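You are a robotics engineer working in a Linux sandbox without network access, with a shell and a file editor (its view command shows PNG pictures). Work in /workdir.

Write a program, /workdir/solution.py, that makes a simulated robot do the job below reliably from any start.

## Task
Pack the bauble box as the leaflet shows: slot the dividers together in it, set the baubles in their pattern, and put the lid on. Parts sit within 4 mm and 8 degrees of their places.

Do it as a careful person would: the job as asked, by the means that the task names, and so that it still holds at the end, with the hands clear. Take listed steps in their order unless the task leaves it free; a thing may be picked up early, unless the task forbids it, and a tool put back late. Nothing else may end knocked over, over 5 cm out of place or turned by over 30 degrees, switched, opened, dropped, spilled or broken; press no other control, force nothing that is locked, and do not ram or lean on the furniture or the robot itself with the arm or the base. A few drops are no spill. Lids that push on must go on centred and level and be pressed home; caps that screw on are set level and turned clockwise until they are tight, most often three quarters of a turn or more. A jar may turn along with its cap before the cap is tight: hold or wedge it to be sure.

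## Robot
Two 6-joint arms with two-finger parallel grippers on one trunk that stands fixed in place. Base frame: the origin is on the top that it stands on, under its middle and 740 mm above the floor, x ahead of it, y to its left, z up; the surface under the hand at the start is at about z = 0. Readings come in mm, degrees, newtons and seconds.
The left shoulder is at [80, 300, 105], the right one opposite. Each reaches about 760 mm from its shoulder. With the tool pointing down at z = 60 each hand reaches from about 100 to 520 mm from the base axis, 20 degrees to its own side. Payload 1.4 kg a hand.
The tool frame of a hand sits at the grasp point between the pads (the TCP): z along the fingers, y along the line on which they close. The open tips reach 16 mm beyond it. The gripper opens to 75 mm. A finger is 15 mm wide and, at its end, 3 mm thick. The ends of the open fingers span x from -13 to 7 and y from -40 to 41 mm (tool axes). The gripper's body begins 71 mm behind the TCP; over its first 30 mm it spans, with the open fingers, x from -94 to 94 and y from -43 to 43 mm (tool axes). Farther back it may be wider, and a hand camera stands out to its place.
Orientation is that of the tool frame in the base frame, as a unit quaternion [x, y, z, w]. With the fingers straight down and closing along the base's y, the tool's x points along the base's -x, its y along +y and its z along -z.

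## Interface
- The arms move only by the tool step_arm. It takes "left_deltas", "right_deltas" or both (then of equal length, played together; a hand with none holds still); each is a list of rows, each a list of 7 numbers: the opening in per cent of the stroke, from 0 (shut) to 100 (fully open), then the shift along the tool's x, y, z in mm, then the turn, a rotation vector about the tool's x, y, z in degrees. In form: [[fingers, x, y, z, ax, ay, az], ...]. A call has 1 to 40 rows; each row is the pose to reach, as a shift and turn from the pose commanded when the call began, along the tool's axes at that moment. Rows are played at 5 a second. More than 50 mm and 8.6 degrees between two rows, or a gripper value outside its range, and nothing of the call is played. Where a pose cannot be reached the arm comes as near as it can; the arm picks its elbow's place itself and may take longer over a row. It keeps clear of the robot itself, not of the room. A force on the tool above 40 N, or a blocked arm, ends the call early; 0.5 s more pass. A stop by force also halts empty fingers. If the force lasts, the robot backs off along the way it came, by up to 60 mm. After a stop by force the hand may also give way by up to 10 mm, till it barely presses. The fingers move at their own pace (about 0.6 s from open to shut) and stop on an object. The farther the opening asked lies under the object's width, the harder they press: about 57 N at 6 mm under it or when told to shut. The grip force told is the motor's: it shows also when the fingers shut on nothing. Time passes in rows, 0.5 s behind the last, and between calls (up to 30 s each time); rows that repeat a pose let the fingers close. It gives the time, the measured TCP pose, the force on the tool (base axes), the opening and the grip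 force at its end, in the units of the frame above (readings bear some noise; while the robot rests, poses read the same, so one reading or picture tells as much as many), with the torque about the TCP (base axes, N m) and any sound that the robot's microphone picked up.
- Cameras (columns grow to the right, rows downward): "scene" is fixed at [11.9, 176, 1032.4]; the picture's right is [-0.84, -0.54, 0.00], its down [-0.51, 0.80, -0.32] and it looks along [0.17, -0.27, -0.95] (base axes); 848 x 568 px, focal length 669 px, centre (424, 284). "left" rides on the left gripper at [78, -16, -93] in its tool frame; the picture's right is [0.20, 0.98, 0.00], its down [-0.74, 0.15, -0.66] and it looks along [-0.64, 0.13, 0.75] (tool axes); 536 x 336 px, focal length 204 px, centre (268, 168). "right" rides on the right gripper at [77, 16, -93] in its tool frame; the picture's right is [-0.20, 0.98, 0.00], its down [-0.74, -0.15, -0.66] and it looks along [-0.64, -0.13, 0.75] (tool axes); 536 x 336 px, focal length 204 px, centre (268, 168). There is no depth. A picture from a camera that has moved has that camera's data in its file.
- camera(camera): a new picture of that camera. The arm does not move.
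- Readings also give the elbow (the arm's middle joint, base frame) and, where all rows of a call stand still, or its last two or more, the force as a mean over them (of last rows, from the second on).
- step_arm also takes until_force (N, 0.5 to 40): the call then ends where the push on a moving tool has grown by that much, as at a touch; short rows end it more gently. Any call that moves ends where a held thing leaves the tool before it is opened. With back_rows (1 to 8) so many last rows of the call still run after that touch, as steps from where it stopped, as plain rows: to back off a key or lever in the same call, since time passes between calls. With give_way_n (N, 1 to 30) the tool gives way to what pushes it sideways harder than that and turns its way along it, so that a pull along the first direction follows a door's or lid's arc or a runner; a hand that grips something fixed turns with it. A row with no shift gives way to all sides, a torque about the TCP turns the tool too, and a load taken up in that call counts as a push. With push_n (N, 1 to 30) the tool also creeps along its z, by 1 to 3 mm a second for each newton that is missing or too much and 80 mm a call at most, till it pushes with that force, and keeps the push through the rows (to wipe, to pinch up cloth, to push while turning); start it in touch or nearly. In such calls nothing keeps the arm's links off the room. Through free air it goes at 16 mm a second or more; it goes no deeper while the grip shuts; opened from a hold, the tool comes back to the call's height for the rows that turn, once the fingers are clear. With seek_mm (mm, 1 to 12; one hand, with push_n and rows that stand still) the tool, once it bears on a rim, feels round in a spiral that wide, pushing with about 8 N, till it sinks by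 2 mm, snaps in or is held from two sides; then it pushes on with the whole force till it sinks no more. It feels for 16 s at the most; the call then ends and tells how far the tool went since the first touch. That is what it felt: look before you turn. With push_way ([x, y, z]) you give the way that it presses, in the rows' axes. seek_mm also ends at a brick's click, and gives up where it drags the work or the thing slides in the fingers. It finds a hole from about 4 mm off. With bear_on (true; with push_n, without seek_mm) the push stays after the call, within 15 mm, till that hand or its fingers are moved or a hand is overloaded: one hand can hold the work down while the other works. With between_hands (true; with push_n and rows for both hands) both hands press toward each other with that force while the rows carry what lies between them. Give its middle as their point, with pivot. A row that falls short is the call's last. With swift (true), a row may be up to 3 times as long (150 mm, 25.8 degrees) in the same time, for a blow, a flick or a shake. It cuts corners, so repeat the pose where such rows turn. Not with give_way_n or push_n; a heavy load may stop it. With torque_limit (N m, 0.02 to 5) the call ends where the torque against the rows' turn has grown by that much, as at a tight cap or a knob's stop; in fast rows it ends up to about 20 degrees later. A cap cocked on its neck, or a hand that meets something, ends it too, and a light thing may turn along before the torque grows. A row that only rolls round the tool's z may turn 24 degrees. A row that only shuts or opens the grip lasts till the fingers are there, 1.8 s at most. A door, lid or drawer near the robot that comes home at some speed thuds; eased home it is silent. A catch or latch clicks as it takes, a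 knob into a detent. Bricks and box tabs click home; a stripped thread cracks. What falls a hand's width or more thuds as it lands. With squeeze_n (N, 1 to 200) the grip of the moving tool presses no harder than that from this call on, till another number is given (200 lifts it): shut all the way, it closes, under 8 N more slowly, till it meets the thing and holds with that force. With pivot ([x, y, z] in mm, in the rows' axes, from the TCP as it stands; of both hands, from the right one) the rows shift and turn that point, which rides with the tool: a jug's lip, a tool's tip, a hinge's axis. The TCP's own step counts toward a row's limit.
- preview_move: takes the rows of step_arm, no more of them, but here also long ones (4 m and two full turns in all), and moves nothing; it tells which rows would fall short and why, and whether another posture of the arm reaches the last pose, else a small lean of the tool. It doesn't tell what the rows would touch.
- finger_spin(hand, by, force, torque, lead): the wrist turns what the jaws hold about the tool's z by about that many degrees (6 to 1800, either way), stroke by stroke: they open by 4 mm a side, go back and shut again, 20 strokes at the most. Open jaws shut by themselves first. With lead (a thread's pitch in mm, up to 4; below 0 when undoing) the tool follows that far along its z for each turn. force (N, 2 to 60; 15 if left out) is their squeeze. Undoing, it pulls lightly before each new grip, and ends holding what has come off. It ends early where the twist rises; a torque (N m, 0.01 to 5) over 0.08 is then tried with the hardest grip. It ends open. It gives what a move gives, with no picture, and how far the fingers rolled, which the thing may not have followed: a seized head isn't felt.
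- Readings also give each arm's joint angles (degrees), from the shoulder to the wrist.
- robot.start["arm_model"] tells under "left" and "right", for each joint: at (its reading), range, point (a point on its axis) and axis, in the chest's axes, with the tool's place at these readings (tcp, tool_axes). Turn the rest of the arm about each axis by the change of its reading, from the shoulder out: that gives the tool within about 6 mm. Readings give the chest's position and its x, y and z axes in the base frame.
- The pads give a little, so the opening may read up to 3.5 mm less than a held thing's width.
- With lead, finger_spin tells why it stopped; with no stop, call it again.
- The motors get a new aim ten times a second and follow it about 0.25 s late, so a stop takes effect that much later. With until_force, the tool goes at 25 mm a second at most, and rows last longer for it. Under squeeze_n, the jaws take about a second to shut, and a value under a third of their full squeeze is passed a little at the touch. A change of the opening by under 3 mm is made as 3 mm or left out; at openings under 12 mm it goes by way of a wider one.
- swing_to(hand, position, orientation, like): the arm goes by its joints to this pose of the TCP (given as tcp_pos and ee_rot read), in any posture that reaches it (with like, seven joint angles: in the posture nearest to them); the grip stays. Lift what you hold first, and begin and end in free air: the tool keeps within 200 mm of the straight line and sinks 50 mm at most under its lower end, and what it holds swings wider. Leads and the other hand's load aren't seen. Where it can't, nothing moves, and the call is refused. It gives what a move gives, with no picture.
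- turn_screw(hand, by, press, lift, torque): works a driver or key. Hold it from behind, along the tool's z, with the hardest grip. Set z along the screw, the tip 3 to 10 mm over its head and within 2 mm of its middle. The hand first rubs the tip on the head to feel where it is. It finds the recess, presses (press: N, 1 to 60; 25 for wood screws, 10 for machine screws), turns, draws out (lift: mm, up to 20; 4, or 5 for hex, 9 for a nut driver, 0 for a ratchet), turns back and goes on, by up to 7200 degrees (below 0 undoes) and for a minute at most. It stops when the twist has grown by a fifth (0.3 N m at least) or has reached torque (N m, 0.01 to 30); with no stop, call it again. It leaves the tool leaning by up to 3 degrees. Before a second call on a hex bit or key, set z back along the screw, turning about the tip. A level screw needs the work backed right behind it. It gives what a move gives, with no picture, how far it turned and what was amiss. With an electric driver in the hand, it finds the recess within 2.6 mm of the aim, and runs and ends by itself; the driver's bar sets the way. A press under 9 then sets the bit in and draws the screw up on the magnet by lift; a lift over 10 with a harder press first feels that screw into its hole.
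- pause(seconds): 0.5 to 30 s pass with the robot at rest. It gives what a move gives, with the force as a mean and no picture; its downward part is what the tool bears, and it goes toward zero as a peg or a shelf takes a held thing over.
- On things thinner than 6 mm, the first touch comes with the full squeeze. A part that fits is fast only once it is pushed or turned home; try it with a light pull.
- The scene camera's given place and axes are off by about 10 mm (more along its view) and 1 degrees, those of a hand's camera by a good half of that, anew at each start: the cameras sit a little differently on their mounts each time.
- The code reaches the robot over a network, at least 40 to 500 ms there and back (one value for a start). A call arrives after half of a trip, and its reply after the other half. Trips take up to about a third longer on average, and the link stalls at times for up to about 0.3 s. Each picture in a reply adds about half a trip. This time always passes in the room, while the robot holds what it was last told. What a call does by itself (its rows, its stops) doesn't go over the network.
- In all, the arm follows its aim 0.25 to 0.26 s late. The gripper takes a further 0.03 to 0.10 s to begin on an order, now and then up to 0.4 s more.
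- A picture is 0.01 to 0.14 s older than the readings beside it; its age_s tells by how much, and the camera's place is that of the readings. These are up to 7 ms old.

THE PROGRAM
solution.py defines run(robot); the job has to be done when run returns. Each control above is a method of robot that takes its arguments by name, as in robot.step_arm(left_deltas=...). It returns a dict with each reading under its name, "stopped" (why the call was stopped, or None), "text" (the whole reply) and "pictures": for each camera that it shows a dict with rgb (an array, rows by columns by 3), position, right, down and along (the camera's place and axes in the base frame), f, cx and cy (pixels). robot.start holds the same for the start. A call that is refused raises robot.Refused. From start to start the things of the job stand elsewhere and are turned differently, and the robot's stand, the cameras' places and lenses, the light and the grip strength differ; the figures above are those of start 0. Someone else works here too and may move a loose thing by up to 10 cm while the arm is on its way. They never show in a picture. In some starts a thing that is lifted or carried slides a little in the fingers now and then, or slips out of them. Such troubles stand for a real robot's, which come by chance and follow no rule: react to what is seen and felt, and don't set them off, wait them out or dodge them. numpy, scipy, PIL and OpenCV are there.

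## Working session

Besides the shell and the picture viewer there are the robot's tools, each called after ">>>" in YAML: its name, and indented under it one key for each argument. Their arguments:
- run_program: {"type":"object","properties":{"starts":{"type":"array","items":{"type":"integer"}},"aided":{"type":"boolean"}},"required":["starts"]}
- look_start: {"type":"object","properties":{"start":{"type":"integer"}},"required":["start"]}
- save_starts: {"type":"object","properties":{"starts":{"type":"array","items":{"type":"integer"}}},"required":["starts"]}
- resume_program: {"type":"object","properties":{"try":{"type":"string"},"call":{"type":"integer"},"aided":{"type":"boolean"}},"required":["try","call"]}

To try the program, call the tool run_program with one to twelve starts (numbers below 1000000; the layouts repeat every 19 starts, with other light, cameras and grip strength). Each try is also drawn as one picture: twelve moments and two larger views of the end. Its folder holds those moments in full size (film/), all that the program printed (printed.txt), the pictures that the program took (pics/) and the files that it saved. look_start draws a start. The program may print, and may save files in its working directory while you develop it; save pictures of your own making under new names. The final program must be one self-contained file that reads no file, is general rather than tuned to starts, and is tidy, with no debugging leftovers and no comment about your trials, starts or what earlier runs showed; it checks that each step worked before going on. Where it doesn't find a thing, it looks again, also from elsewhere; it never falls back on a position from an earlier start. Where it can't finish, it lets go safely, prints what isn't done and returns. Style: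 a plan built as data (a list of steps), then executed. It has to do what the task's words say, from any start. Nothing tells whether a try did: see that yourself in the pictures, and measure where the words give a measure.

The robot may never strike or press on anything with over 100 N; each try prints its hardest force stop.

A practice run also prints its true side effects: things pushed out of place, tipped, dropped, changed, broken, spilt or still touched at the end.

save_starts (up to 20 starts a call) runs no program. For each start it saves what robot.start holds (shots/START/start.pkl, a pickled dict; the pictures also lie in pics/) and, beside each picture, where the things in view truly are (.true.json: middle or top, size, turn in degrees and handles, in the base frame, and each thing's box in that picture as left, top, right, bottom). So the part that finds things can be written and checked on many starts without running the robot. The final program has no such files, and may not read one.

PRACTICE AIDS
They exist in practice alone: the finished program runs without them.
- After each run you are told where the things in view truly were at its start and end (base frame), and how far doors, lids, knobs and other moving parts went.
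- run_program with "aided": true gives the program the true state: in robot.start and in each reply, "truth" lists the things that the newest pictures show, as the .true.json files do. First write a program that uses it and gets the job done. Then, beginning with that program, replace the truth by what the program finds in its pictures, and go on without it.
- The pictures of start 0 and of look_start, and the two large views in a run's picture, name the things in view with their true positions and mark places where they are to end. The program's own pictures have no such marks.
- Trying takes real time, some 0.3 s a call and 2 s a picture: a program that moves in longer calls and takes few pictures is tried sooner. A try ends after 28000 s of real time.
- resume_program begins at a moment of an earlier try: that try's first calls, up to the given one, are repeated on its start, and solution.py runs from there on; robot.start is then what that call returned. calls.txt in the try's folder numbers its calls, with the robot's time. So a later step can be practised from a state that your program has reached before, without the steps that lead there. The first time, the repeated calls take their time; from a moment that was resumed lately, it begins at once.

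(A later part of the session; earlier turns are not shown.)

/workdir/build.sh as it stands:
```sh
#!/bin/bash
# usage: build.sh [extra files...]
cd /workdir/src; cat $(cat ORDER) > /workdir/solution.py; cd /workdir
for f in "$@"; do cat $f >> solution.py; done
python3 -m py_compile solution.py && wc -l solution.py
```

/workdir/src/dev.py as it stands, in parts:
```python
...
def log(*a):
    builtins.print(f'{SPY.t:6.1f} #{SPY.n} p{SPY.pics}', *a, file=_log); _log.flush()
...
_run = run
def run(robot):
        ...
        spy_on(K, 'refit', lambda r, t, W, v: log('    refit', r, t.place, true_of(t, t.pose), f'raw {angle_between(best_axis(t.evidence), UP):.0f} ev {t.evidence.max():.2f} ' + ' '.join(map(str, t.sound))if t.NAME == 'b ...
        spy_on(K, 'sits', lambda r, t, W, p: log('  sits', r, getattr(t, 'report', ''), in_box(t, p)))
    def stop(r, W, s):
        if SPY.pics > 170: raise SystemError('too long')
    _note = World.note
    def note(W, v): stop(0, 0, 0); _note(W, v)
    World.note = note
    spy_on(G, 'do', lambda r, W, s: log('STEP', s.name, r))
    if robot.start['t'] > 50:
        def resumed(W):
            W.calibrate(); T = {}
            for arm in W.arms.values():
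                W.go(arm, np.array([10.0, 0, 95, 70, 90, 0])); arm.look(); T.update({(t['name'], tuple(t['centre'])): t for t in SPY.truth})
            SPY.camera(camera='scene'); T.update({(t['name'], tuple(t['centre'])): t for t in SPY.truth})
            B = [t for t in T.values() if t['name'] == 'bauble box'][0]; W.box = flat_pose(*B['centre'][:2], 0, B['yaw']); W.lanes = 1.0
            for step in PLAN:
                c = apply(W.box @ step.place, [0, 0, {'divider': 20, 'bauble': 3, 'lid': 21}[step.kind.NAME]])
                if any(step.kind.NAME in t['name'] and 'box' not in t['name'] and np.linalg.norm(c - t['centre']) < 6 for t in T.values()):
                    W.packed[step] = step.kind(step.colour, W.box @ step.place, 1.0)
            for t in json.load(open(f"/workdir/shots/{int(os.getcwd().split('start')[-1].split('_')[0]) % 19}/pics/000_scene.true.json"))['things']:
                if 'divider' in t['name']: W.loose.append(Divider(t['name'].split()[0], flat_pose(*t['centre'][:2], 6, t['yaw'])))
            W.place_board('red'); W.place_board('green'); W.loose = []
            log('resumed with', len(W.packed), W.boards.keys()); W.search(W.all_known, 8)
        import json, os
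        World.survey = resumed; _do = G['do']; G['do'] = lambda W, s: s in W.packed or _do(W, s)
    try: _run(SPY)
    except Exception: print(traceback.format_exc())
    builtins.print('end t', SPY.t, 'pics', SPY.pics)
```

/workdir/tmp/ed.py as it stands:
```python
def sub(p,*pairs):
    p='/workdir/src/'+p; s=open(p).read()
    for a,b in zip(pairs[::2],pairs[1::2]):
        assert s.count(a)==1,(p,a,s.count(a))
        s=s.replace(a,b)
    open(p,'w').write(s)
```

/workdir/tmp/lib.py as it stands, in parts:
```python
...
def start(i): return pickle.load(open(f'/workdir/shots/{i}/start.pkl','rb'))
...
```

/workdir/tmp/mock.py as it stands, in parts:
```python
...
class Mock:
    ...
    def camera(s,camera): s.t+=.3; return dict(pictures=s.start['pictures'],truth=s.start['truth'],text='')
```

```bash
cd /workdir; cat src/arm.py src/solids.py src/view.py
```

```text
class Failure(Exception):
    """A step didn't work out; it may be tried again."""


class Arm:
    """One arm, moved in true joint angles: the calibration and the joints' friction are allowed for."""

    JOINT_PACE = np.array([7.0, 7.0, 8.0, 8.0, 8.0, 8.0])
    STIFFNESS = np.array([80.0, 80.0, 80.0, 40.0, 20.0, 20.0])
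    GUARDED = np.array([[41, 13, -145, 31], [-40, 0, -119, 56], [-9, -32, -85, 22], [-19, 22, -98, 36]], float)
    BOWS = sorted(itertools.product((-10, 0, 6, 12, 20, 30, 42), (-40, -26, -14, 0, 5, 14, 26)), key=np.linalg.norm)

    def __init__(self, robot, side):
        self.robot, self.side, self.motors = robot, side, Chain(side)
        self.friction, self.sag = np.array([0.25, 0.65, 0.6, 0.3, 0.4, 0.3]), np.zeros(6)
        self.slack, self.read, self.held, self.fellow = 0.0, None, None, None
        self.take(robot.start)
        self.aim, self.grip = self.motors.tool(self.read), self.opening
        self.given_mount = inverse(self.aim) @ picture_pose(robot.start["pictures"][side])
        self.correct(np.zeros(len(Errors.SPREAD)))

    def errors_for(self, values):
        return Errors(values, self.motors, self.given_mount)

    def correct(self, values):
        self.errors = self.errors_for(values)
        self.chain, self.mount = Chain(self.side, self.errors.stand), self.errors.mount

    def take(self, reply):
        """Keeps the readings of a reply."""
        read = np.delete(reply[f"{self.side}_joint angles"], 2).astype(float)
        finer = self.motors.solve(frame(self.motors.tool(read)[:3, :3], reply[f"{self.side}_tcp_pos"]))
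        read = finer if np.abs(finer - read).max() < 0.3 else read
        if self.read is not None:
            self.slack = self.slack_after(self.slack, read[0] - self.read[0])
        self.read, self.opening = read, float(reply[f"{self.side}_opening"])
        self.force, self.stopped = np.array(reply[f"{self.side}_force"], float), reply.get("stopped")

    @staticmethod
    def slack_after(slack, turn):
        return float(np.clip(slack - turn / Errors.PLAY, -1.0, 1.0))

    def read_for(self, q, slack=0.0):
        """The readings at true joint angles."""
        return q - self.errors.offsets(q - self.errors.offsets(q), slack)

    @property
    def joints(self):
        return self.read + self.errors.offsets(self.read, self.slack)

    @property
    def pose(self):
        return self.chain.tool(self.joints)

    def margin(self, q):
        """How far true joint angles keep from the ends of their ranges."""
        read = self.read_for(q)
        return np.minimum(read - Chain.LOW, Chain.HIGH - read).min(axis=-1)

    def above(self, pose, height):
        """A tool pose raised by a height. Near the arm's foot, fingers that point back are drawn out and straightened."""
        near = np.linalg.norm((pose[..., :3, 3] - self.chain.base)[..., :2], axis=-1) < 150.0
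        out = height * near * np.maximum(pose[..., 2, 0], 0.0) / np.maximum(-pose[..., 2, 2], 0.5)
        shift = np.multiply.outer(height, UP) - out[..., None] * unit(pose[..., :3, 2] * [1, 1, 0])
        return frame(pose[..., :3, :3] @ ry(-0.3 * out), pose[..., :3, 3] + shift)

    def balls(self, opening, loaded=True):
        return np.vstack([hand_balls(opening, self.motors.sign)] + ([self.held.balls()] if self.held and loaded else []))

    def clearance(self, q, solids, opening=None, loaded=True):
        """Least gap of hand, load and forearm to the solids and to the arm's own upper part."""
        _, elbow, hinge, tool = self.chain.links(q)
        balls = self.balls(self.opening if opening is None else opening, loaded)
        hand = (solids.gaps(apply(tool, balls[:, :3])) - balls[:, 3]).min(axis=-1)
        forearm = solids.gaps(np.stack([hinge, (hinge + elbow) / 2, elbow], axis=-2)) - [70.0, 45.0, 45.0]
        own = self.chain.from_upper_arm(q, balls, 0.0) - 30.0
        guarded = self.motors.from_upper_arm(self.read_for(q), self.GUARDED * [1, self.motors.sign, 1, 1], 75.0)
        return np.min([hand, forearm.min(axis=-1), own, guarded], axis=0)

    def solids(self, q=None):
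        shoulder, elbow, hinge, tool = self.chain.links(self.joints if q is None else q)
        return [rod(shoulder, elbow, 45), rod(elbow, hinge, 50), rod(hinge, apply(tool, [-44, 0, -110]), 50),
                (tool @ frame(None, [3, 0, -60]), (90, 60, 65), 10.0)]

    def swing(self, q):
        """Goes to joint angles by the robot's own means, which also fixes the commanded pose."""
        read = self.read_for(q)
        aim = self.motors.tool(read)
        self.take(self.robot.swing_to(hand=self.side, position=aim[:3, 3].tolist(), like=np.insert(read, 2, 0).tolist(),
                                      orientation=Rotation.from_matrix(aim[:3, :3]).as_quat().tolist()))
        self.aim = self.motors.tool(self.read) if self.stopped else aim

    def send(self, aims, **options):
        """Plays motor angles, a row each; false if the robot stopped."""
        poses, last = [], self.motors.solve(self.aim)
        for aim in aims:
            for count in itertools.count(1):
                part = self.motors.tool(np.linspace(last, aim, count + 1))
                steps = np.abs([np.linalg.norm(offset_from(a, b).reshape(2, 3), axis=1) for a, b in zip(part, part[1:])])
                if (steps < [8.5, 49.0]).all():
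                    break
            poses, last = poses + list(part[1:]), aim
        while poses:
            steps = np.array([offset_from(self.aim, pose) for pose in poses[:40]])
            count = int(np.argmax(np.r_[np.linalg.norm(steps[:, :3], axis=1) > 165.0, True]))
            rows = np.c_[np.full(count, self.grip / 0.75), steps[:count, 3:], steps[:count, :3]]
            self.take(self.robot.step_arm(**{f"{self.side}_deltas": rows.tolist()}, **options))
            if self.stopped:
                self.aim = self.motors.tool(self.read)
                return False
            self.aim, poses = poses[count - 1], poses[count:]
        return True

    def follow(self, path, free=True, **options):
        """Follows true joint angles, a row each. In free air it learns how far the joints trail."""
        aims, last, slack, way = [], self.joints, self.slack, np.zeros(6)
        start = last
        for q in path:
            way, slack = np.clip(way + (q - last) / 0.12, -1, 1), self.slack_after(slack, q[0] - last[0])
            aims.append(self.read_for(q, slack) + self.sag + self.friction * way)
            last = q
        done = self.send(aims, **options)
        if done and free:
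            short = np.clip(last - self.joints, -0.5, 0.5) * (np.abs(last - start) > 1.0) * (np.abs(way) == 1.0)
            self.friction = np.clip(self.friction + 0.12 * short * way, 0.1, 1.6)
            self.sag = np.clip(self.sag + 0.12 * short, -1.0, 1.0)
        return done

    def line(self, *poses, pace=12.0, free=True, **options):
        """Moves the tool in straight lines through the poses, at about so many mm a row."""
        path, last = [], self.pose
        for number, pose in enumerate(poses, 1):
            turn, shift = rotvec(last[:3, :3].T @ pose[:3, :3]), pose[:3, 3] - last[:3, 3]
            count = int(np.ceil(max(np.linalg.norm(shift), 2.5 * np.linalg.norm(turn), 0.1) / pace))
            for share in shares(count, number == len(poses)):
                path.append(self.chain.solve(frame(last[:3, :3] @ rot(turn * share), last[:3, 3] + shift * share)))
            last = pose
        if self.margin(np.array(path)).min() < -1.0:
            raise Failure("a straight move is out of reach")
        return self.follow(path, free, **options)

    def settle(self, pose, across=0.9, height=1.3, tries=3):
        """Corrects the tool's place until it is near enough to the pose."""
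        for _ in range(tries):
            miss = pose[:3, 3] - self.pose[:3, 3]
            if np.hypot(miss[0], miss[1]) < across and abs(miss[2]) < height:
                return True
            self.follow([self.chain.solve(pose)], False)
        return False

    def route(self, goal, solids, room=18.0):
        """A way through the joints to the goal, bowed up, back or out as far as the solids ask for."""
        start = self.joints
        share = np.linspace(0, 1, 25)[:, None]
        near = np.minimum(self.clearance(np.array([start, goal]), solids), room)
        wanted = np.minimum(np.minimum(near[0] + 150 * share, near[1] + 150 * (1 - share)), room)[:, 0] - 2.0
        bow = np.sin(np.pi / 2 * np.clip(np.minimum(share, 1 - share) / 0.3, 0, 1))
        best = None
        for lift, back in self.BOWS:
            path = start + (goal - start) * (share ** 2 * (3 - 2 * share) if lift or back else share)
            path = path + bow * [0, -lift, back, 0, 0, 0]
            path[1:-1] += np.clip(self.read_for(path[1:-1]), Chain.LOW + 1, Chain.HIGH - 1) - self.read_for(path[1:-1])
            spare = (self.clearance(path, solids) - wanted).min()
            if best is None or spare > best[0]:
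                best = spare, path
            if spare >= 0:
                break
        if best[0] < -12.0:
            raise Failure("no clear way for the arm")
        return best[1]

    def go(self, goal, solids, **options):
        """Moves through free air to a tool pose or to joint angles."""
        path = self.route(self.chain.solve(goal) if goal.ndim == 2 else goal, solids)
        tools = self.chain.tool(path)
        steps = np.array([np.linalg.norm(offset_from(a, b).reshape(2, 3), axis=1) for a, b in zip(tools, tools[1:])])
        cost = np.maximum((steps / [7.8, 42.0]).max(axis=1), (np.abs(np.diff(path, axis=0)) / self.JOINT_PACE).max(axis=1))
        run = np.r_[0.0, np.cumsum(cost + 1e-6)]
        stops = run[-1] * shares(int(np.ceil(run[-1])), True)
        if not self.follow(np.column_stack([np.interp(stops, run, joint) for joint in path.T]), **options):
            raise Failure(f"the {self.side} arm stopped: {self.stopped}")
        if np.abs(path[-1] - self.joints).max() > 8.0:
            self.swing(path[-1])

    def set_grip(self, opening, **options):
        """Opens or shuts the fingers while the arm keeps its place, and waits till they rest."""
        self.grip, here = opening, self.read + self.sag
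        for _ in range(4):
            before = self.opening
            self.send([here], **options)
            if min(abs(self.opening - before), abs(self.opening - opening) - 1.0) < 0.8:
                break

    def yielding(self, force):
        """How far the motors' aims must lie beyond the joints for the tool to push with a force."""
        places = self.chain.tool(self.joints + np.vstack([np.zeros(6), 0.01 * np.eye(6)]))[:, :3, 3]
        return np.degrees(np.degrees((places[1:] - places[0]) / 10.0) @ force / self.STIFFNESS)

    def press(self, force, rows=2):
        """Pushes down with about so many newtons, and eases off again."""
        here, beyond = self.read + self.sag, self.yielding(-force * UP)
        done = self.send([here + share * beyond for share in [0.25, 0.5, 0.75] + [1.0] * rows])
        lowest = self.pose
        self.send([self.read + self.sag + share * beyond for share in (0.5 * done, 0.0)])
        return lowest

    def look(self):
        view = View(self.robot.camera(camera=self.side)["pictures"][self.side], self.opening)
        view.pose, view.tool, view.arm, view.state = self.pose @ self.mount, self.pose, self, (self.read, self.slack)
        view.other_joints = self.fellow.joints
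        return view


def shares(count, ease):
    """Parts of a way for so many rows; eased, one more row slows down at the end."""
    if not ease:
        return np.arange(1, count + 1) / count
    return np.r_[np.arange(1, count) / count, 1.0 - 0.25 / count, 1.0]


class Solids:
    """Blocks with rounded edges, each a pose, half sizes and a radius, to keep clear of."""

    def __init__(self, items):
        poses, halves, radii = zip(*items)
        self.back, self.halves, self.radii = inverse(np.array(poses)), np.array(halves, float), np.array(radii, float)

    def gaps(self, points):
        """Distance from each point to the nearest solid."""
        flat = np.reshape(points, (-1, 3)).astype(np.float32)
        least = np.full(len(flat), np.inf, np.float32)
        low, high = flat.min(axis=0), flat.max(axis=0)
        for back, half, radius in zip(self.back, self.halves, self.radii):
            middle = np.maximum(np.abs(apply(back, (low + high) / 2)) - half, 0.0)
            if np.linalg.norm(middle) - radius > np.linalg.norm(high - low) / 2 + 110.0:
                continue
            x, y, z = np.abs(np.float32(back[:3, :3]) @ flat.T + np.float32(back[:3, 3:])) - np.float32(half)[:, None]
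            outside = np.sqrt(np.maximum(x, 0) ** 2 + np.maximum(y, 0) ** 2 + np.maximum(z, 0) ** 2)
            least = np.minimum(least, outside + np.minimum(np.maximum(np.maximum(x, y), z), 0) - np.float32(radius))
        return least.reshape(np.shape(points)[:-1])


def ball(centre, radius):
    return frame(None, centre), (0, 0, 0), radius


def rod(a, b, radius):
    a, b = np.asarray(a, float), np.asarray(b, float)
    return frame(turn_onto(b - a), (a + b) / 2), (0, 0, np.linalg.norm(b - a) / 2), radius


def block(pose, half, height):
    """A block that stands on the origin of its pose."""
    return pose @ frame(None, [0, 0, height / 2]), (half[0], half[1], height / 2), 0.0


def hand_balls(opening, sign):
    """Balls (x, y, z, radius) in the tool frame that cover the hand: its body, then its fingers."""
    body = [[x, y, -80, 16] for x in (-80, -42, -5) for y in (-50, -17, 17, 50)]
    body += [[-44, 0, -118, 36], [-44, 0, -166, 44], [82, 18 * sign, -119, 28], [42, 8 * sign, -125, 18]]
    plate = [[4, 14, 2], [-2.5, 14, 2], [5, 7, 2], [-7.5, 7, 2], [5, -1, 2.5], [-13, -1, 2.5],
             [4, -10, 4], [-19, -10, 4], [4, -20, 5], [-27, -19, 5], [0, -32, 8], [-37, -28, 8],
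             [-2, -52, 12], [-35, -50, 12], [-66, -50, 12]]
    fingers = [[x, side * (opening / 2 + radius - 0.5), z, radius] for x, z, radius in plate for side in (-1, 1)]
    return np.array(body + fingers, float)


CELL = 3.0
MAP = np.stack(np.meshgrid(np.arange(-30.0, 650.0, CELL), np.arange(-650.0, 750.0, CELL), indexing="ij"), axis=2)


def ramp(value, low, high):
    return np.clip((value - low) / (high - low), 0.0, 1.0)


def picture_pose(picture):
    axes = np.column_stack([picture["right"], picture["down"], picture["along"]])
    return frame(Rotation.from_matrix(axes).as_matrix(), picture["position"])


class View:
    """One picture, balanced on the table's colour, with its camera."""

    TABLE = np.array([0.87, 1.0, 0.93])

    def __init__(self, picture, opening=75.0):
        raw = np.asarray(picture["rgb"], np.float32)
        self.pose, self.opening = picture_pose(picture), opening
        self.f = float(picture["f"])
        self.centre = np.array([picture["cx"] - 0.5, picture["cy"] - 0.5])
        self.height, self.width = raw.shape[:2]
        self.rgb = raw * self.find_balance(raw).astype(np.float32)
        self.soft = cv2.GaussianBlur(self.rgb, (0, 0), 0.7)
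        r, g, b = np.moveaxis(self.soft + 6.0, 2, 0)
        self.warm, self.blue, self.top = np.log(r / g), np.log(b / g), self.soft.max(axis=2)
        self.table = (np.hypot(self.warm + 0.135, self.blue + 0.07) < 0.075) & (self.top > 45)
        self.level = float(np.percentile(g[self.table], 70)) if self.table.sum() > 500 else 180.0
        self.grey, self.rosy = self.rgb @ np.float32([0.4, 0.5, 0.1]), self.rgb @ np.float32([0.5, -1.0, 0.5])
        self.maps = {}

    def shade(self, name):
        """How much each pixel looks like the named colour, from 0 to 1."""
        if name not in self.maps:
            warm, blue, light = self.warm, self.blue, self.top / self.level
            self.maps[name] = {
                "red": lambda: ramp(warm, 0.55, 0.95) * ramp(blue, -0.9, -0.6),
                "green": lambda: ramp(-warm, 0.25, 0.45) * ramp(-blue, 0.15, 0.35),
                "gold": lambda: ramp(-blue, 0.6, 0.9) * ramp(-warm, -0.9, -0.65) * ramp(warm, -0.25, -0.1),
                "silver": lambda: ramp(light, 0.36, 0.48) * ramp(blue, -0.085, -0.045) * ramp(warm, -0.115, -0.075)
                * ramp(-warm, -0.14, -0.08) * ramp(-blue, -0.16, -0.1),
                "wood": lambda: ramp(warm, 0.0, 0.05) * ramp(-warm, -0.35, -0.25) * ramp(-blue, 0.14, 0.2)
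                * ramp(blue, -0.65, -0.5),
                "pink": lambda: ramp(warm, 0.2, 0.32) * ramp(-warm, -1.0, -0.8) * ramp(blue, 0.02, 0.1),
                "pale": lambda: ramp(light, 0.55, 0.8) * ramp(blue, -0.26, -0.18) * ramp(warm, -0.11, -0.04)
                * ramp(-warm, -0.3, -0.2),
                "plain": lambda: ramp(light, 0.25, 0.4) * ramp(blue, -0.24, -0.17) * ramp(warm, -0.09, -0.03)
                * ramp(-warm, -0.3, -0.2),
                "black": lambda: ramp(-light, -0.5, -0.38) * ramp(-np.hypot(warm, blue), -0.55, -0.4),
            }[name]().astype(np.float32)
        return self.maps[name]

    @classmethod
    def find_balance(cls, raw):
        small = cv2.resize(raw, None, fx=0.25, fy=0.25, interpolation=cv2.INTER_AREA).reshape(-1, 3)
        small = small[(small[:, 1] > 80) & (small.max(axis=1) < 245)] + 1.0
        tint = np.log(small[:, [0, 2]] / small[:, [1]])
        tint = tint[(tint[:, 0] < -0.03) & (tint[:, 0] + tint[:, 1] < -0.17) & (tint[:, 1] > -0.4)]
        if len(tint) < 100:
            return np.ones(3)
        mode = np.median(tint, axis=0)
        for reach in (0.1, 0.06, 0.04):
            near = np.linalg.norm(tint - mode, axis=1) < reach
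            mode = tint[near].mean(axis=0) if near.any() else mode
        return cls.TABLE / np.exp([mode[0], 0.0, mode[1]])

    def pixels(self, points):
        """Pixels of points given in the camera's frame."""
        points = np.asarray(points, float)
        return self.centre + self.f * points[..., :2] / np.maximum(points[..., 2:], 0.01)

    def rays(self, pixels):
        flat = (np.asarray(pixels, float) - self.centre) / self.f
        rays = np.concatenate([flat, np.ones_like(flat[..., :1])], axis=-1)
        return rays / np.linalg.norm(rays, axis=-1, keepdims=True)

    def inside(self, pixels, border=2.0):
        return ((pixels[..., 0] > border) & (pixels[..., 0] < self.width - 1 - border)
                & (pixels[..., 1] > border) & (pixels[..., 1] < self.height - 1 - border))

    def project(self, points):
        """Pixels of points given in the base frame."""
        return self.pixels(apply(inverse(self.pose), points))

    def covered(self):
        """Where the hand hides the view."""
        if "covered" not in self.maps:
            rows, columns = np.indices(self.top.shape) - self.centre[::-1, None, None]
            hand = (rows > -62) & (np.abs(columns) < 62 + 1.2 * self.opening + 0.85 * rows)
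            _, labels = cv2.connectedComponents(np.uint8(hand & (self.shade("black") > 0.5)))
            rooted = np.isin(labels, labels[-3:, 150:-150]) & (labels > 0)
            self.maps["covered"] = cv2.dilate(rooted.astype(np.float32), np.ones((5, 5), np.uint8))
        return self.maps["covered"]

    def hide(self, points):
        """Counts what lies behind a convex thing, or a stack of them, given by its corners, as hidden too."""
        for corners in np.reshape(points, (-1,) + points.shape[-2:]):
            outline = cv2.convexHull(np.int32(np.clip(self.project(corners), -2000, 2000)))
            cv2.polylines(cv2.fillConvexPoly(self.covered(), outline, 1.0), [outline], True, 1.0, 5)

    def clear(self, pixels):
        return self.inside(pixels) & (sample(self.covered(), pixels) < 0.5)

    def from_above(self, image, z):
        """An image laid out on the level plane at height z, on the cells of MAP, and where it is in sight."""
        seen = apply(inverse(self.pose), np.concatenate([MAP, np.full(MAP.shape[:2] + (1,), z)], axis=2))
        pixels = self.pixels(seen)
        steep = self.pose[2, 3] - z > 0.42 * np.linalg.norm(seen, axis=2)
        sight = (seen[..., 2] > 20) & steep & self.clear(pixels)
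        return sample(image, pixels) * sight, sight.astype(np.float32)

    def on_plane(self, pixels, z):
        rays = self.rays(pixels) @ self.pose[:3, :3].T
        return self.pose[:3, 3] + rays * (z - self.pose[2, 3]) / np.minimum(rays[..., 2:], -0.02)


def sample(image, pixels):
    """Bilinear samples of an image at an array of pixels."""
    flat = np.asarray(pixels, np.float32).reshape(-1, 2)
    padded = np.zeros((-(-max(len(flat), 1) // 512) * 512, 2), np.float32)
    padded[:len(flat)] = flat
    out = cv2.remap(image, padded.reshape(-1, 512, 2), None, cv2.INTER_LINEAR, borderMode=cv2.BORDER_REPLICATE)
    return out.reshape((-1,) + image.shape[2:])[:len(flat)].reshape(np.shape(pixels)[:-1] + image.shape[2:])
```

```bash
cd /workdir/tmp; python3 - <<'E'
from ed import sub
sub('dev.py', """    try: _run(SPY)
""", """    if robot.start['t'] > 50:
        SPY.start = dict(robot.start); SPY.start['pictures'] = {}
        for c in ('left', 'right'):
            r = robot.camera(camera=c); SPY.start['pictures'][c] = r['pictures'][c]
            for k, v in r.items():
                if k != 'pictures': SPY.start.setdefault(k, v)
        log('start keys', list(SPY.start))
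    try: _run(SPY)
""")
E
cd ..; ./build.sh src/dev.py; grep -n "33[0-9]\|34[0-9]" runs/016_start0/calls.txt | head -30; tail -30 runs/016_start0/dev.txt
```

```text
2286 solution.py
179:179 330.4 s step_arm
180:180 331.9 s step_arm
181:181 334.8 s step_arm
182:182 335.1 s camera
183:183 337.8 s step_arm
184:184 338.0 s camera
185:185 341.8 s step_arm
186:186 347.6 s step_arm
187:187 347.9 s camera
330:330 574.6 s step_arm
331:331 575.6 s step_arm
332:332 576.6 s step_arm
333:333 577.6 s step_arm
334:334 579.4 s step_arm
335:335 580.8 s step_arm
336:336 582.3 s step_arm
337:337 583.9 s step_arm
338:338 586.7 s step_arm
339:339 587.0 s camera
340:340 590.5 s step_arm
341:341 590.7 s camera
342:342 597.1 s step_arm
343:343 599.1 s step_arm
344:344 602.1 s step_arm
345:345 602.4 s camera
346:346 604.4 s step_arm
347:347 605.4 s step_arm
348:348 607.0 s step_arm
349:349 608.0 s step_arm
 915.6 #469 p143     held open 22.6 [ 4.   0.2 38.1] | est-true [ 1.   1.7 -0.2] tilt 0/0 dyaw 0.4 
 915.6 #469 p143     box not seen
 920.8 #471 p144   over True [ 51.7  26.4  71.4  80.2  79.5 105.9]
 920.8 #471 p144 PRINT pink lid on the box: the box doesn't keep still under the hand
 925.7 #473 p145     held open 22.6 [ 4.   0.2 38.1] | est-true [1.1 1.4 0.4] tilt 0/0 dyaw -0.6 
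 925.7 #473 p145     box not seen
 936.1 #477 p147     held open 22.6 [ 4.   0.2 38.1] | est-true [1.8 1.8 0.4] tilt 0/1 dyaw 0.0 
 936.1 #477 p147     box not seen
 946.5 #481 p149     held open 22.6 [ 4.   0.2 38.1] | est-true [ 0.9  1.2 -0. ] tilt 0/0 dyaw 0.4 
 946.5 #481 p149     box not seen
 956.7 #485 p151     held open 22.6 [ 4.   0.2 38.1] | est-true [0.6 0.9 0.6] tilt 0/0 dyaw 0.3 
 956.7 #485 p151     box not seen
 966.8 #489 p153     held open 22.6 [ 3.9  0.2 38.1] | est-true [ 1.3  1.2 -0.1] tilt 0/1 dyaw -0.7 
 966.8 #489 p153     box not seen
 972.2 #491 p154   over True [ 51.8  26.1  72.4  79.8  79.3 106.1]
 972.2 #491 p154 PRINT pink lid on the box: the box doesn't keep still under the hand
 977.1 #493 p155     held open 22.6 [ 3.9  0.2 38.1] | est-true [1.7 1.3 0.1] tilt 0/0 dyaw 0.4 
 977.1 #493 p155     box not seen
 987.3 #497 p157     held open 22.6 [ 3.9  0.2 38.1] | est-true [1.4 1.2 0.2] tilt 0/0 dyaw -0.6 
 987.3 #497 p157     box not seen
 997.4 #501 p159     held open 22.6 [ 4.   0.2 38.1] | est-true [1.  1.1 1. ] tilt 1/1 dyaw 0.2 
 997.4 #501 p159     box not seen
1007.5 #505 p161     held open 22.6 [ 3.9  0.2 38.2] | est-true [1.9 1.4 1.1] tilt 0/0 dyaw -0.1 
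1007.5 #505 p161     box not seen
1017.7 #509 p163     held open 22.6 [ 3.9  0.2 38.1] | est-true [ 1.   0.9 -0.1] tilt 0/1 dyaw -0.6 
1017.7 #509 p163     box not seen
1022.9 #511 p164   over True [ 51.7  26.   71.9  80.1  79.4 106. ]
1022.9 #511 p164 PRINT pink lid on the box: the box doesn't keep still under the hand
1022.9 #511 p164 STEP pink lid on the box False
1027.4 #512 p164 PRINT not done: ['pink lid on the box']
```

>>> resume_program:
  try: "016_start0"
  call: 339
  aided: true

```text
start 0: the program ran to its end; ended at 1090 s after 208 calls; force stops 0; side effects: baubles lid is still touched; picture: runs/018_start0/film.png
truly, at the start (base frame, mm): bauble box middle [242.0, -104.0, 27.0], turned 54.0 degrees; red divider middle [421.0, 176.0, 26.0], turned -87.0 degrees; red divider middle [469.0, 178.0, 26.0], turned -87.0 degrees; green divider middle [419.0, -330.0, 26.0], turned -91.0 degrees; green divider middle [467.0, -331.0, 26.0], turned -91.0 degrees; silver bauble middle [171.0, -332.0, 21.0], turned 88.0 degrees; gold bauble middle [131.0, -252.0, 21.0], turned -92.0 degrees; gold bauble middle [182.0, -399.0, 21.0], turned -113.0 degrees; gold bauble middle [360.0, -393.0, 33.0], turned -91.0 degrees; gold bauble middle [301.0, -264.0, 33.0], turned -91.0 degrees; red bauble middle [299.0, -328.0, 33.0], turned -91.0 degrees; red bauble middle [363.0, -265.0, 33.0], turned -91.0 degrees; red bauble middle [298.0, -392.0, 33.0], turned -91.0 degrees; red bauble middle [361.0, -329.0, 33.0], turned -91.0 degrees; window lid middle [267.0, 188.0, 37.0], turned -67.0 degrees; parts board middle [347.0, -329.0, 8.0], turned -91.0 degrees
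truly, at the end (base frame, mm): bauble box middle [239.0, -102.0, 27.0], turned 54.0 degrees; red divider middle [257.0, -115.0, 24.0], turned -126.0 degrees; red divider middle [220.0, -88.0, 24.0], turned -126.0 degrees; green divider middle [225.0, -120.0, 24.0], turned -36.0 degrees; green divider middle [252.0, -83.0, 24.0], turned -37.0 degrees; silver bauble middle [239.0, -100.0, 25.0], turned 175.0 degrees; gold bauble middle [202.0, -74.0, 25.0], turned -49.0 degrees; gold bauble middle [211.0, -139.0, 25.0], turned -9.0 degrees; gold bauble middle [277.0, -130.0, 25.0], turned -66.0 degrees; gold bauble middle [267.0, -64.0, 25.0], turned -60.0 degrees; red bauble middle [173.0, -112.0, 25.0], turned -30.0 degrees; red bauble middle [228.0, -37.0, 25.0], turned -48.0 degrees; red bauble middle [304.0, -90.0, 25.0], turned -28.0 degrees; red bauble middle [250.0, -167.0, 25.0], turned -58.0 degrees; window lid middle [247.0, 469.0, 196.0], turned -23.0 degrees; parts board middle [347.0, -329.0, 8.0], turned -91.0 degrees
pink lid on the box: the box doesn't keep still under the hand
pink lid on the box: the box doesn't keep still under the hand
pink lid on the box: the box doesn't keep still under the hand
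pink lid on the box: the box doesn't keep still under the hand
pink lid on the box: the box doesn't keep still under the hand
pink lid on the box: the box doesn't keep still under the hand
pink lid on the box: the box doesn't keep still under the hand
pink lid on the box: the box doesn't keep still under the hand
not done: ['pink lid on the box']
end t 1089.7 pics 96
```

```bash
cd /workdir; head -60 runs/018_start0/dev.txt; cat tmp/sheet.py tmp/lib.py
```

```text
 587.0 #0 p0 start keys ['stopped', 'text', 't', 'left_tcp_pos', 'left_ee_rot', 'left_force', 'left_torque', 'left_opening', 'left_grasp_force', 'left_joint angles', 'left_elbow', 'right_tcp_pos', 'right_ee_rot', 'right_force', 'right_torque', 'right_opening', 'right_grasp_force', 'right_joint angles', 'right_elbow', 'chest position', 'chest axes', 'taken', 'truth', 'pictures', 'arm_model']
 653.1 #31 p12 resumed with 13 dict_keys(['red', 'green'])
 660.9 #35 p14     refit True [266.6 187.8  17.7] | est-true [-1.4 -0.3  1.7] tilt 0/0 dyaw -0.5 
 660.9 #35 p14   inspect the pink lid True [266.6 187.8  17.7] | est-true [-1.4 -0.3  1.7] tilt 0/0 dyaw -0.5
 669.6 #38 p15     refit True [266.9 188.1  16.8] | est-true [-1.   0.2  0.8] tilt 0/0 dyaw -0.6 
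 675.3 #41 p15      down [ 0.2  0.2 -1.2]
 677.3 #44 p16     held open 22.8 [ 7.4 -0.2 36.2] | est-true [0.3 0.9 0.5] tilt 0/0 dyaw 0.2 
 680.6 #45 p16   pick None left the pink lid cost 3 rel 15 open 22.8 [ 28.3  -9.1 109.9  66.8  94.9  20.1]
 683.2 #47 p17     held open 22.8 [ 7.4 -0.2 36.3] | est-true [-0.3  1.3  1.3] tilt 0/0 dyaw -0.2 
 683.2 #47 p17     box not seen
 693.3 #51 p19     held open 22.8 [ 7.4 -0.2 36.3] | est-true [-0.4  0.8  0.5] tilt 0/0 dyaw -0.2 
 693.3 #51 p19     box not seen
 703.5 #55 p21     held open 22.8 [ 7.4 -0.1 36.3] | est-true [-0.   1.2  0.9] tilt 0/0 dyaw -0.1 
 703.5 #55 p21     box not seen
 713.5 #59 p23     held open 22.8 [ 7.4 -0.1 36.4] | est-true [-0.   0.9  0. ] tilt 0/0 dyaw -0.4 
 713.5 #59 p23     box not seen
 723.6 #63 p25     held open 22.8 [ 7.3 -0.1 36.4] | est-true [0.2 0.8 0.2] tilt 0/0 dyaw -0.2 
 723.6 #63 p25     box not seen
 728.9 #65 p26   over True [ 50.7  25.6  68.6  81.6  69.9 105.4]
 728.9 #65 p26 PRINT pink lid on the box: the box doesn't keep still under the hand
 733.9 #67 p27     held open 22.8 [ 7.3 -0.1 36.4] | est-true [0.1 0.7 0.2] tilt 0/0 dyaw 0.6 
 733.9 #67 p27     box not seen
 744.1 #71 p29     held open 22.8 [ 7.3 -0.1 36.4] | est-true [-0.6  0.6  0.8] tilt 0/0 dyaw -0.1 
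 744.1 #71 p29     box not seen
 754.3 #75 p31     held open 22.8 [ 7.2 -0.1 36.4] | est-true [0.2 0.4 0.7] tilt 0/0 dyaw -0.4 
 754.3 #75 p31     box not seen
 764.4 #79 p33     held open 22.8 [ 7.2 -0.1 36.4] | est-true [-0.3  1.2  0.1] tilt 0/0 dyaw -0.5 
 764.4 #79 p33     box not seen
 774.5 #83 p35     held open 22.8 [ 7.2 -0.1 36.4] | est-true [0.3 1.3 0.2] tilt 0/0 dyaw -0.3 
 774.5 #83 p35     box not seen
 779.8 #85 p36   over True [ 50.7  25.6  68.2  81.6  69.7 105.7]
 779.8 #85 p36 PRINT pink lid on the box: the box doesn't keep still under the hand
 784.7 #87 p37     held open 22.8 [ 7.2 -0.  36.5] | est-true [0.5 0.8 0.6] tilt 0/0 dyaw -0.2 
 784.7 #87 p37     box not seen
 794.9 #91 p39     held open 22.8 [ 7.2 -0.  36.4] | est-true [0.3 1.  0.1] tilt 0/0 dyaw 0.5 
 794.9 #91 p39     box not seen
 805.1 #95 p41     held open 22.8 [ 7.1 -0.  36.4] | est-true [-0.2  0.8  0.2] tilt 0/0 dyaw -0.2 
 805.1 #95 p41     box not seen
 815.2 #99 p43     held open 22.8 [ 7.1 -0.  36.4] | est-true [-0.2  0.6  0.3] tilt 0/0 dyaw 0.4 
 815.2 #99 p43     box not seen
 825.4 #103 p45     held open 22.8 [ 7.1 -0.  36.4] | est-true [-0.   0.3  0.9] tilt 0/0 dyaw -0.4 
 825.4 #103 p45     box not seen
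 830.7 #105 p46   over True [ 50.8  25.5  68.7  81.5  69.9 105.6]
 830.7 #105 p46 PRINT pink lid on the box: the box doesn't keep still under the hand
 835.5 #107 p47     held open 22.8 [ 7.1 -0.  36.5] | est-true [-0.4  1.2 -0. ] tilt 0/0 dyaw -0.4 
 835.5 #107 p47     box not seen
 845.7 #111 p49     held open 22.8 [ 7.  -0.  36.4] | est-true [-0.1  1.   0.9] tilt 0/0 dyaw -0.4 
 845.7 #111 p49     box not seen
 855.9 #115 p51     held open 22.8 [ 7.  -0.  36.5] | est-true [-0.2  1.3  0.1] tilt 0/0 dyaw -0.3 
 855.9 #115 p51     box not seen
 866.0 #119 p53     held open 22.8 [ 7.  -0.  36.5] | est-true [0.3 1.1 0.3] tilt 0/0 dyaw -0.3 
 866.0 #119 p53     box not seen
 876.3 #123 p55     held open 22.8 [ 7.  -0.  36.5] | est-true [-0.9  0.3  1.2] tilt 0/0 dyaw -0.3 
 876.3 #123 p55     box not seen
 881.5 #125 p56   over True [ 50.6  25.3  69.   81.1  69.7 105.3]
 881.5 #125 p56 PRINT pink lid on the box: the box doesn't keep still under the hand
 886.4 #127 p57     held open 22.8 [ 7.  -0.1 36.5] | est-true [-0.3  0.2  1. ] tilt 0/0 dyaw -0.6 
 886.4 #127 p57     box not seen
 896.6 #131 p59     held open 22.8 [ 6.9 -0.  36.5] | est-true [ 0.1  0.7 -0.1] tilt 0/0 dyaw -0.4 
 896.6 #131 p59     box not seen
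import pickle,sys,cv2,numpy as np
def sheet(ims,path,cols=3):
    h=max(i.shape[0] for i in ims);w=max(i.shape[1] for i in ims)
    rows=-(-len(ims)//cols)
    out=np.zeros((rows*h,cols*w,3),np.uint8)
    for k,i in enumerate(ims): out[k//cols*h:k//cols*h+i.shape[0],k%cols*w:k%cols*w+i.shape[1]]=i
    cv2.imwrite(path,out)
if __name__=='__main__':
    from lib import loadlog
    log=loadlog(int(sys.argv[1]))
    sel=eval(sys.argv[2]) if len(sys.argv)>2 else range(len(log))
    sc=float(sys.argv[3]) if len(sys.argv)>3 else 1
    ims=[]
    for k in sel:
        e=log[k]; im=cv2.resize(e['pic']['rgb'][...,::-1],(int(536*sc),int(336*sc)),interpolation=cv2.INTER_CUBIC if e['cam']!='scene' else cv2.INTER_AREA)
        cv2.putText(im,f"{k} {e['tag']}",(4,im.shape[0]-6),0,.6,(0,255,255),2); ims.append(im)
    sheet(ims,'/workdir/tmp/s.png',int(sys.argv[4]) if len(sys.argv)>4 else 3)
import pickle,json,glob,os,sys
for _f in open('/workdir/src/ORDER').read().split():
    if os.path.exists(f'/workdir/src/{_f}'): exec(compile(open(f'/workdir/src/{_f}').read(),_f,'exec'))
from sheet import sheet
np.set_printoptions(precision=2,suppress=True,linewidth=200)
def start(i): return pickle.load(open(f'/workdir/shots/{i}/start.pkl','rb'))
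def truth(i,c='scene'): return json.load(open(f'/workdir/shots/{i}/pics/000_{c}.true.json'))['things']
def loadlog(r,name='log'):
    f=open(glob.glob(f'/workdir/runs/{r:03d}_*/{name}.pkl')[0],'rb'); out=[]
    try:
        while True: out.append(pickle.load(f))
    except (EOFError,pickle.UnpicklingError): pass
    return out[0] if isinstance(out[0],list) else out
def vw(e):
    v=View(e['pic'],e.get('opening') or 75.); v.pose=e['camera']; v.tool=e['tool']; return v
def bgr(v,s=1): return cv2.resize(np.clip(v.rgb[...,::-1],0,255).astype(np.uint8),None,fx=s,fy=s,interpolation=cv2.INTER_CUBIC)
def dots(im,px,s=1,col=(0,255,255),r=1):
    for p in np.reshape(px,(-1,2)):
        if abs(p).max()<3000: cv2.circle(im,(int(round(((p[0]+.5)*s-.5)*16)),int(round(((p[1]+.5)*s-.5)*16))),r*16,col,-1,cv2.LINE_AA,4)
def label(im,t): cv2.putText(im,str(t),(4,im.shape[0]-6),0,.55,(0,255,255),2); return im
```

```bash
cd /workdir/tmp; python3 sheet.py 18 "[15,16,17,18]" 1.5 2
```

```text
(no output)
```

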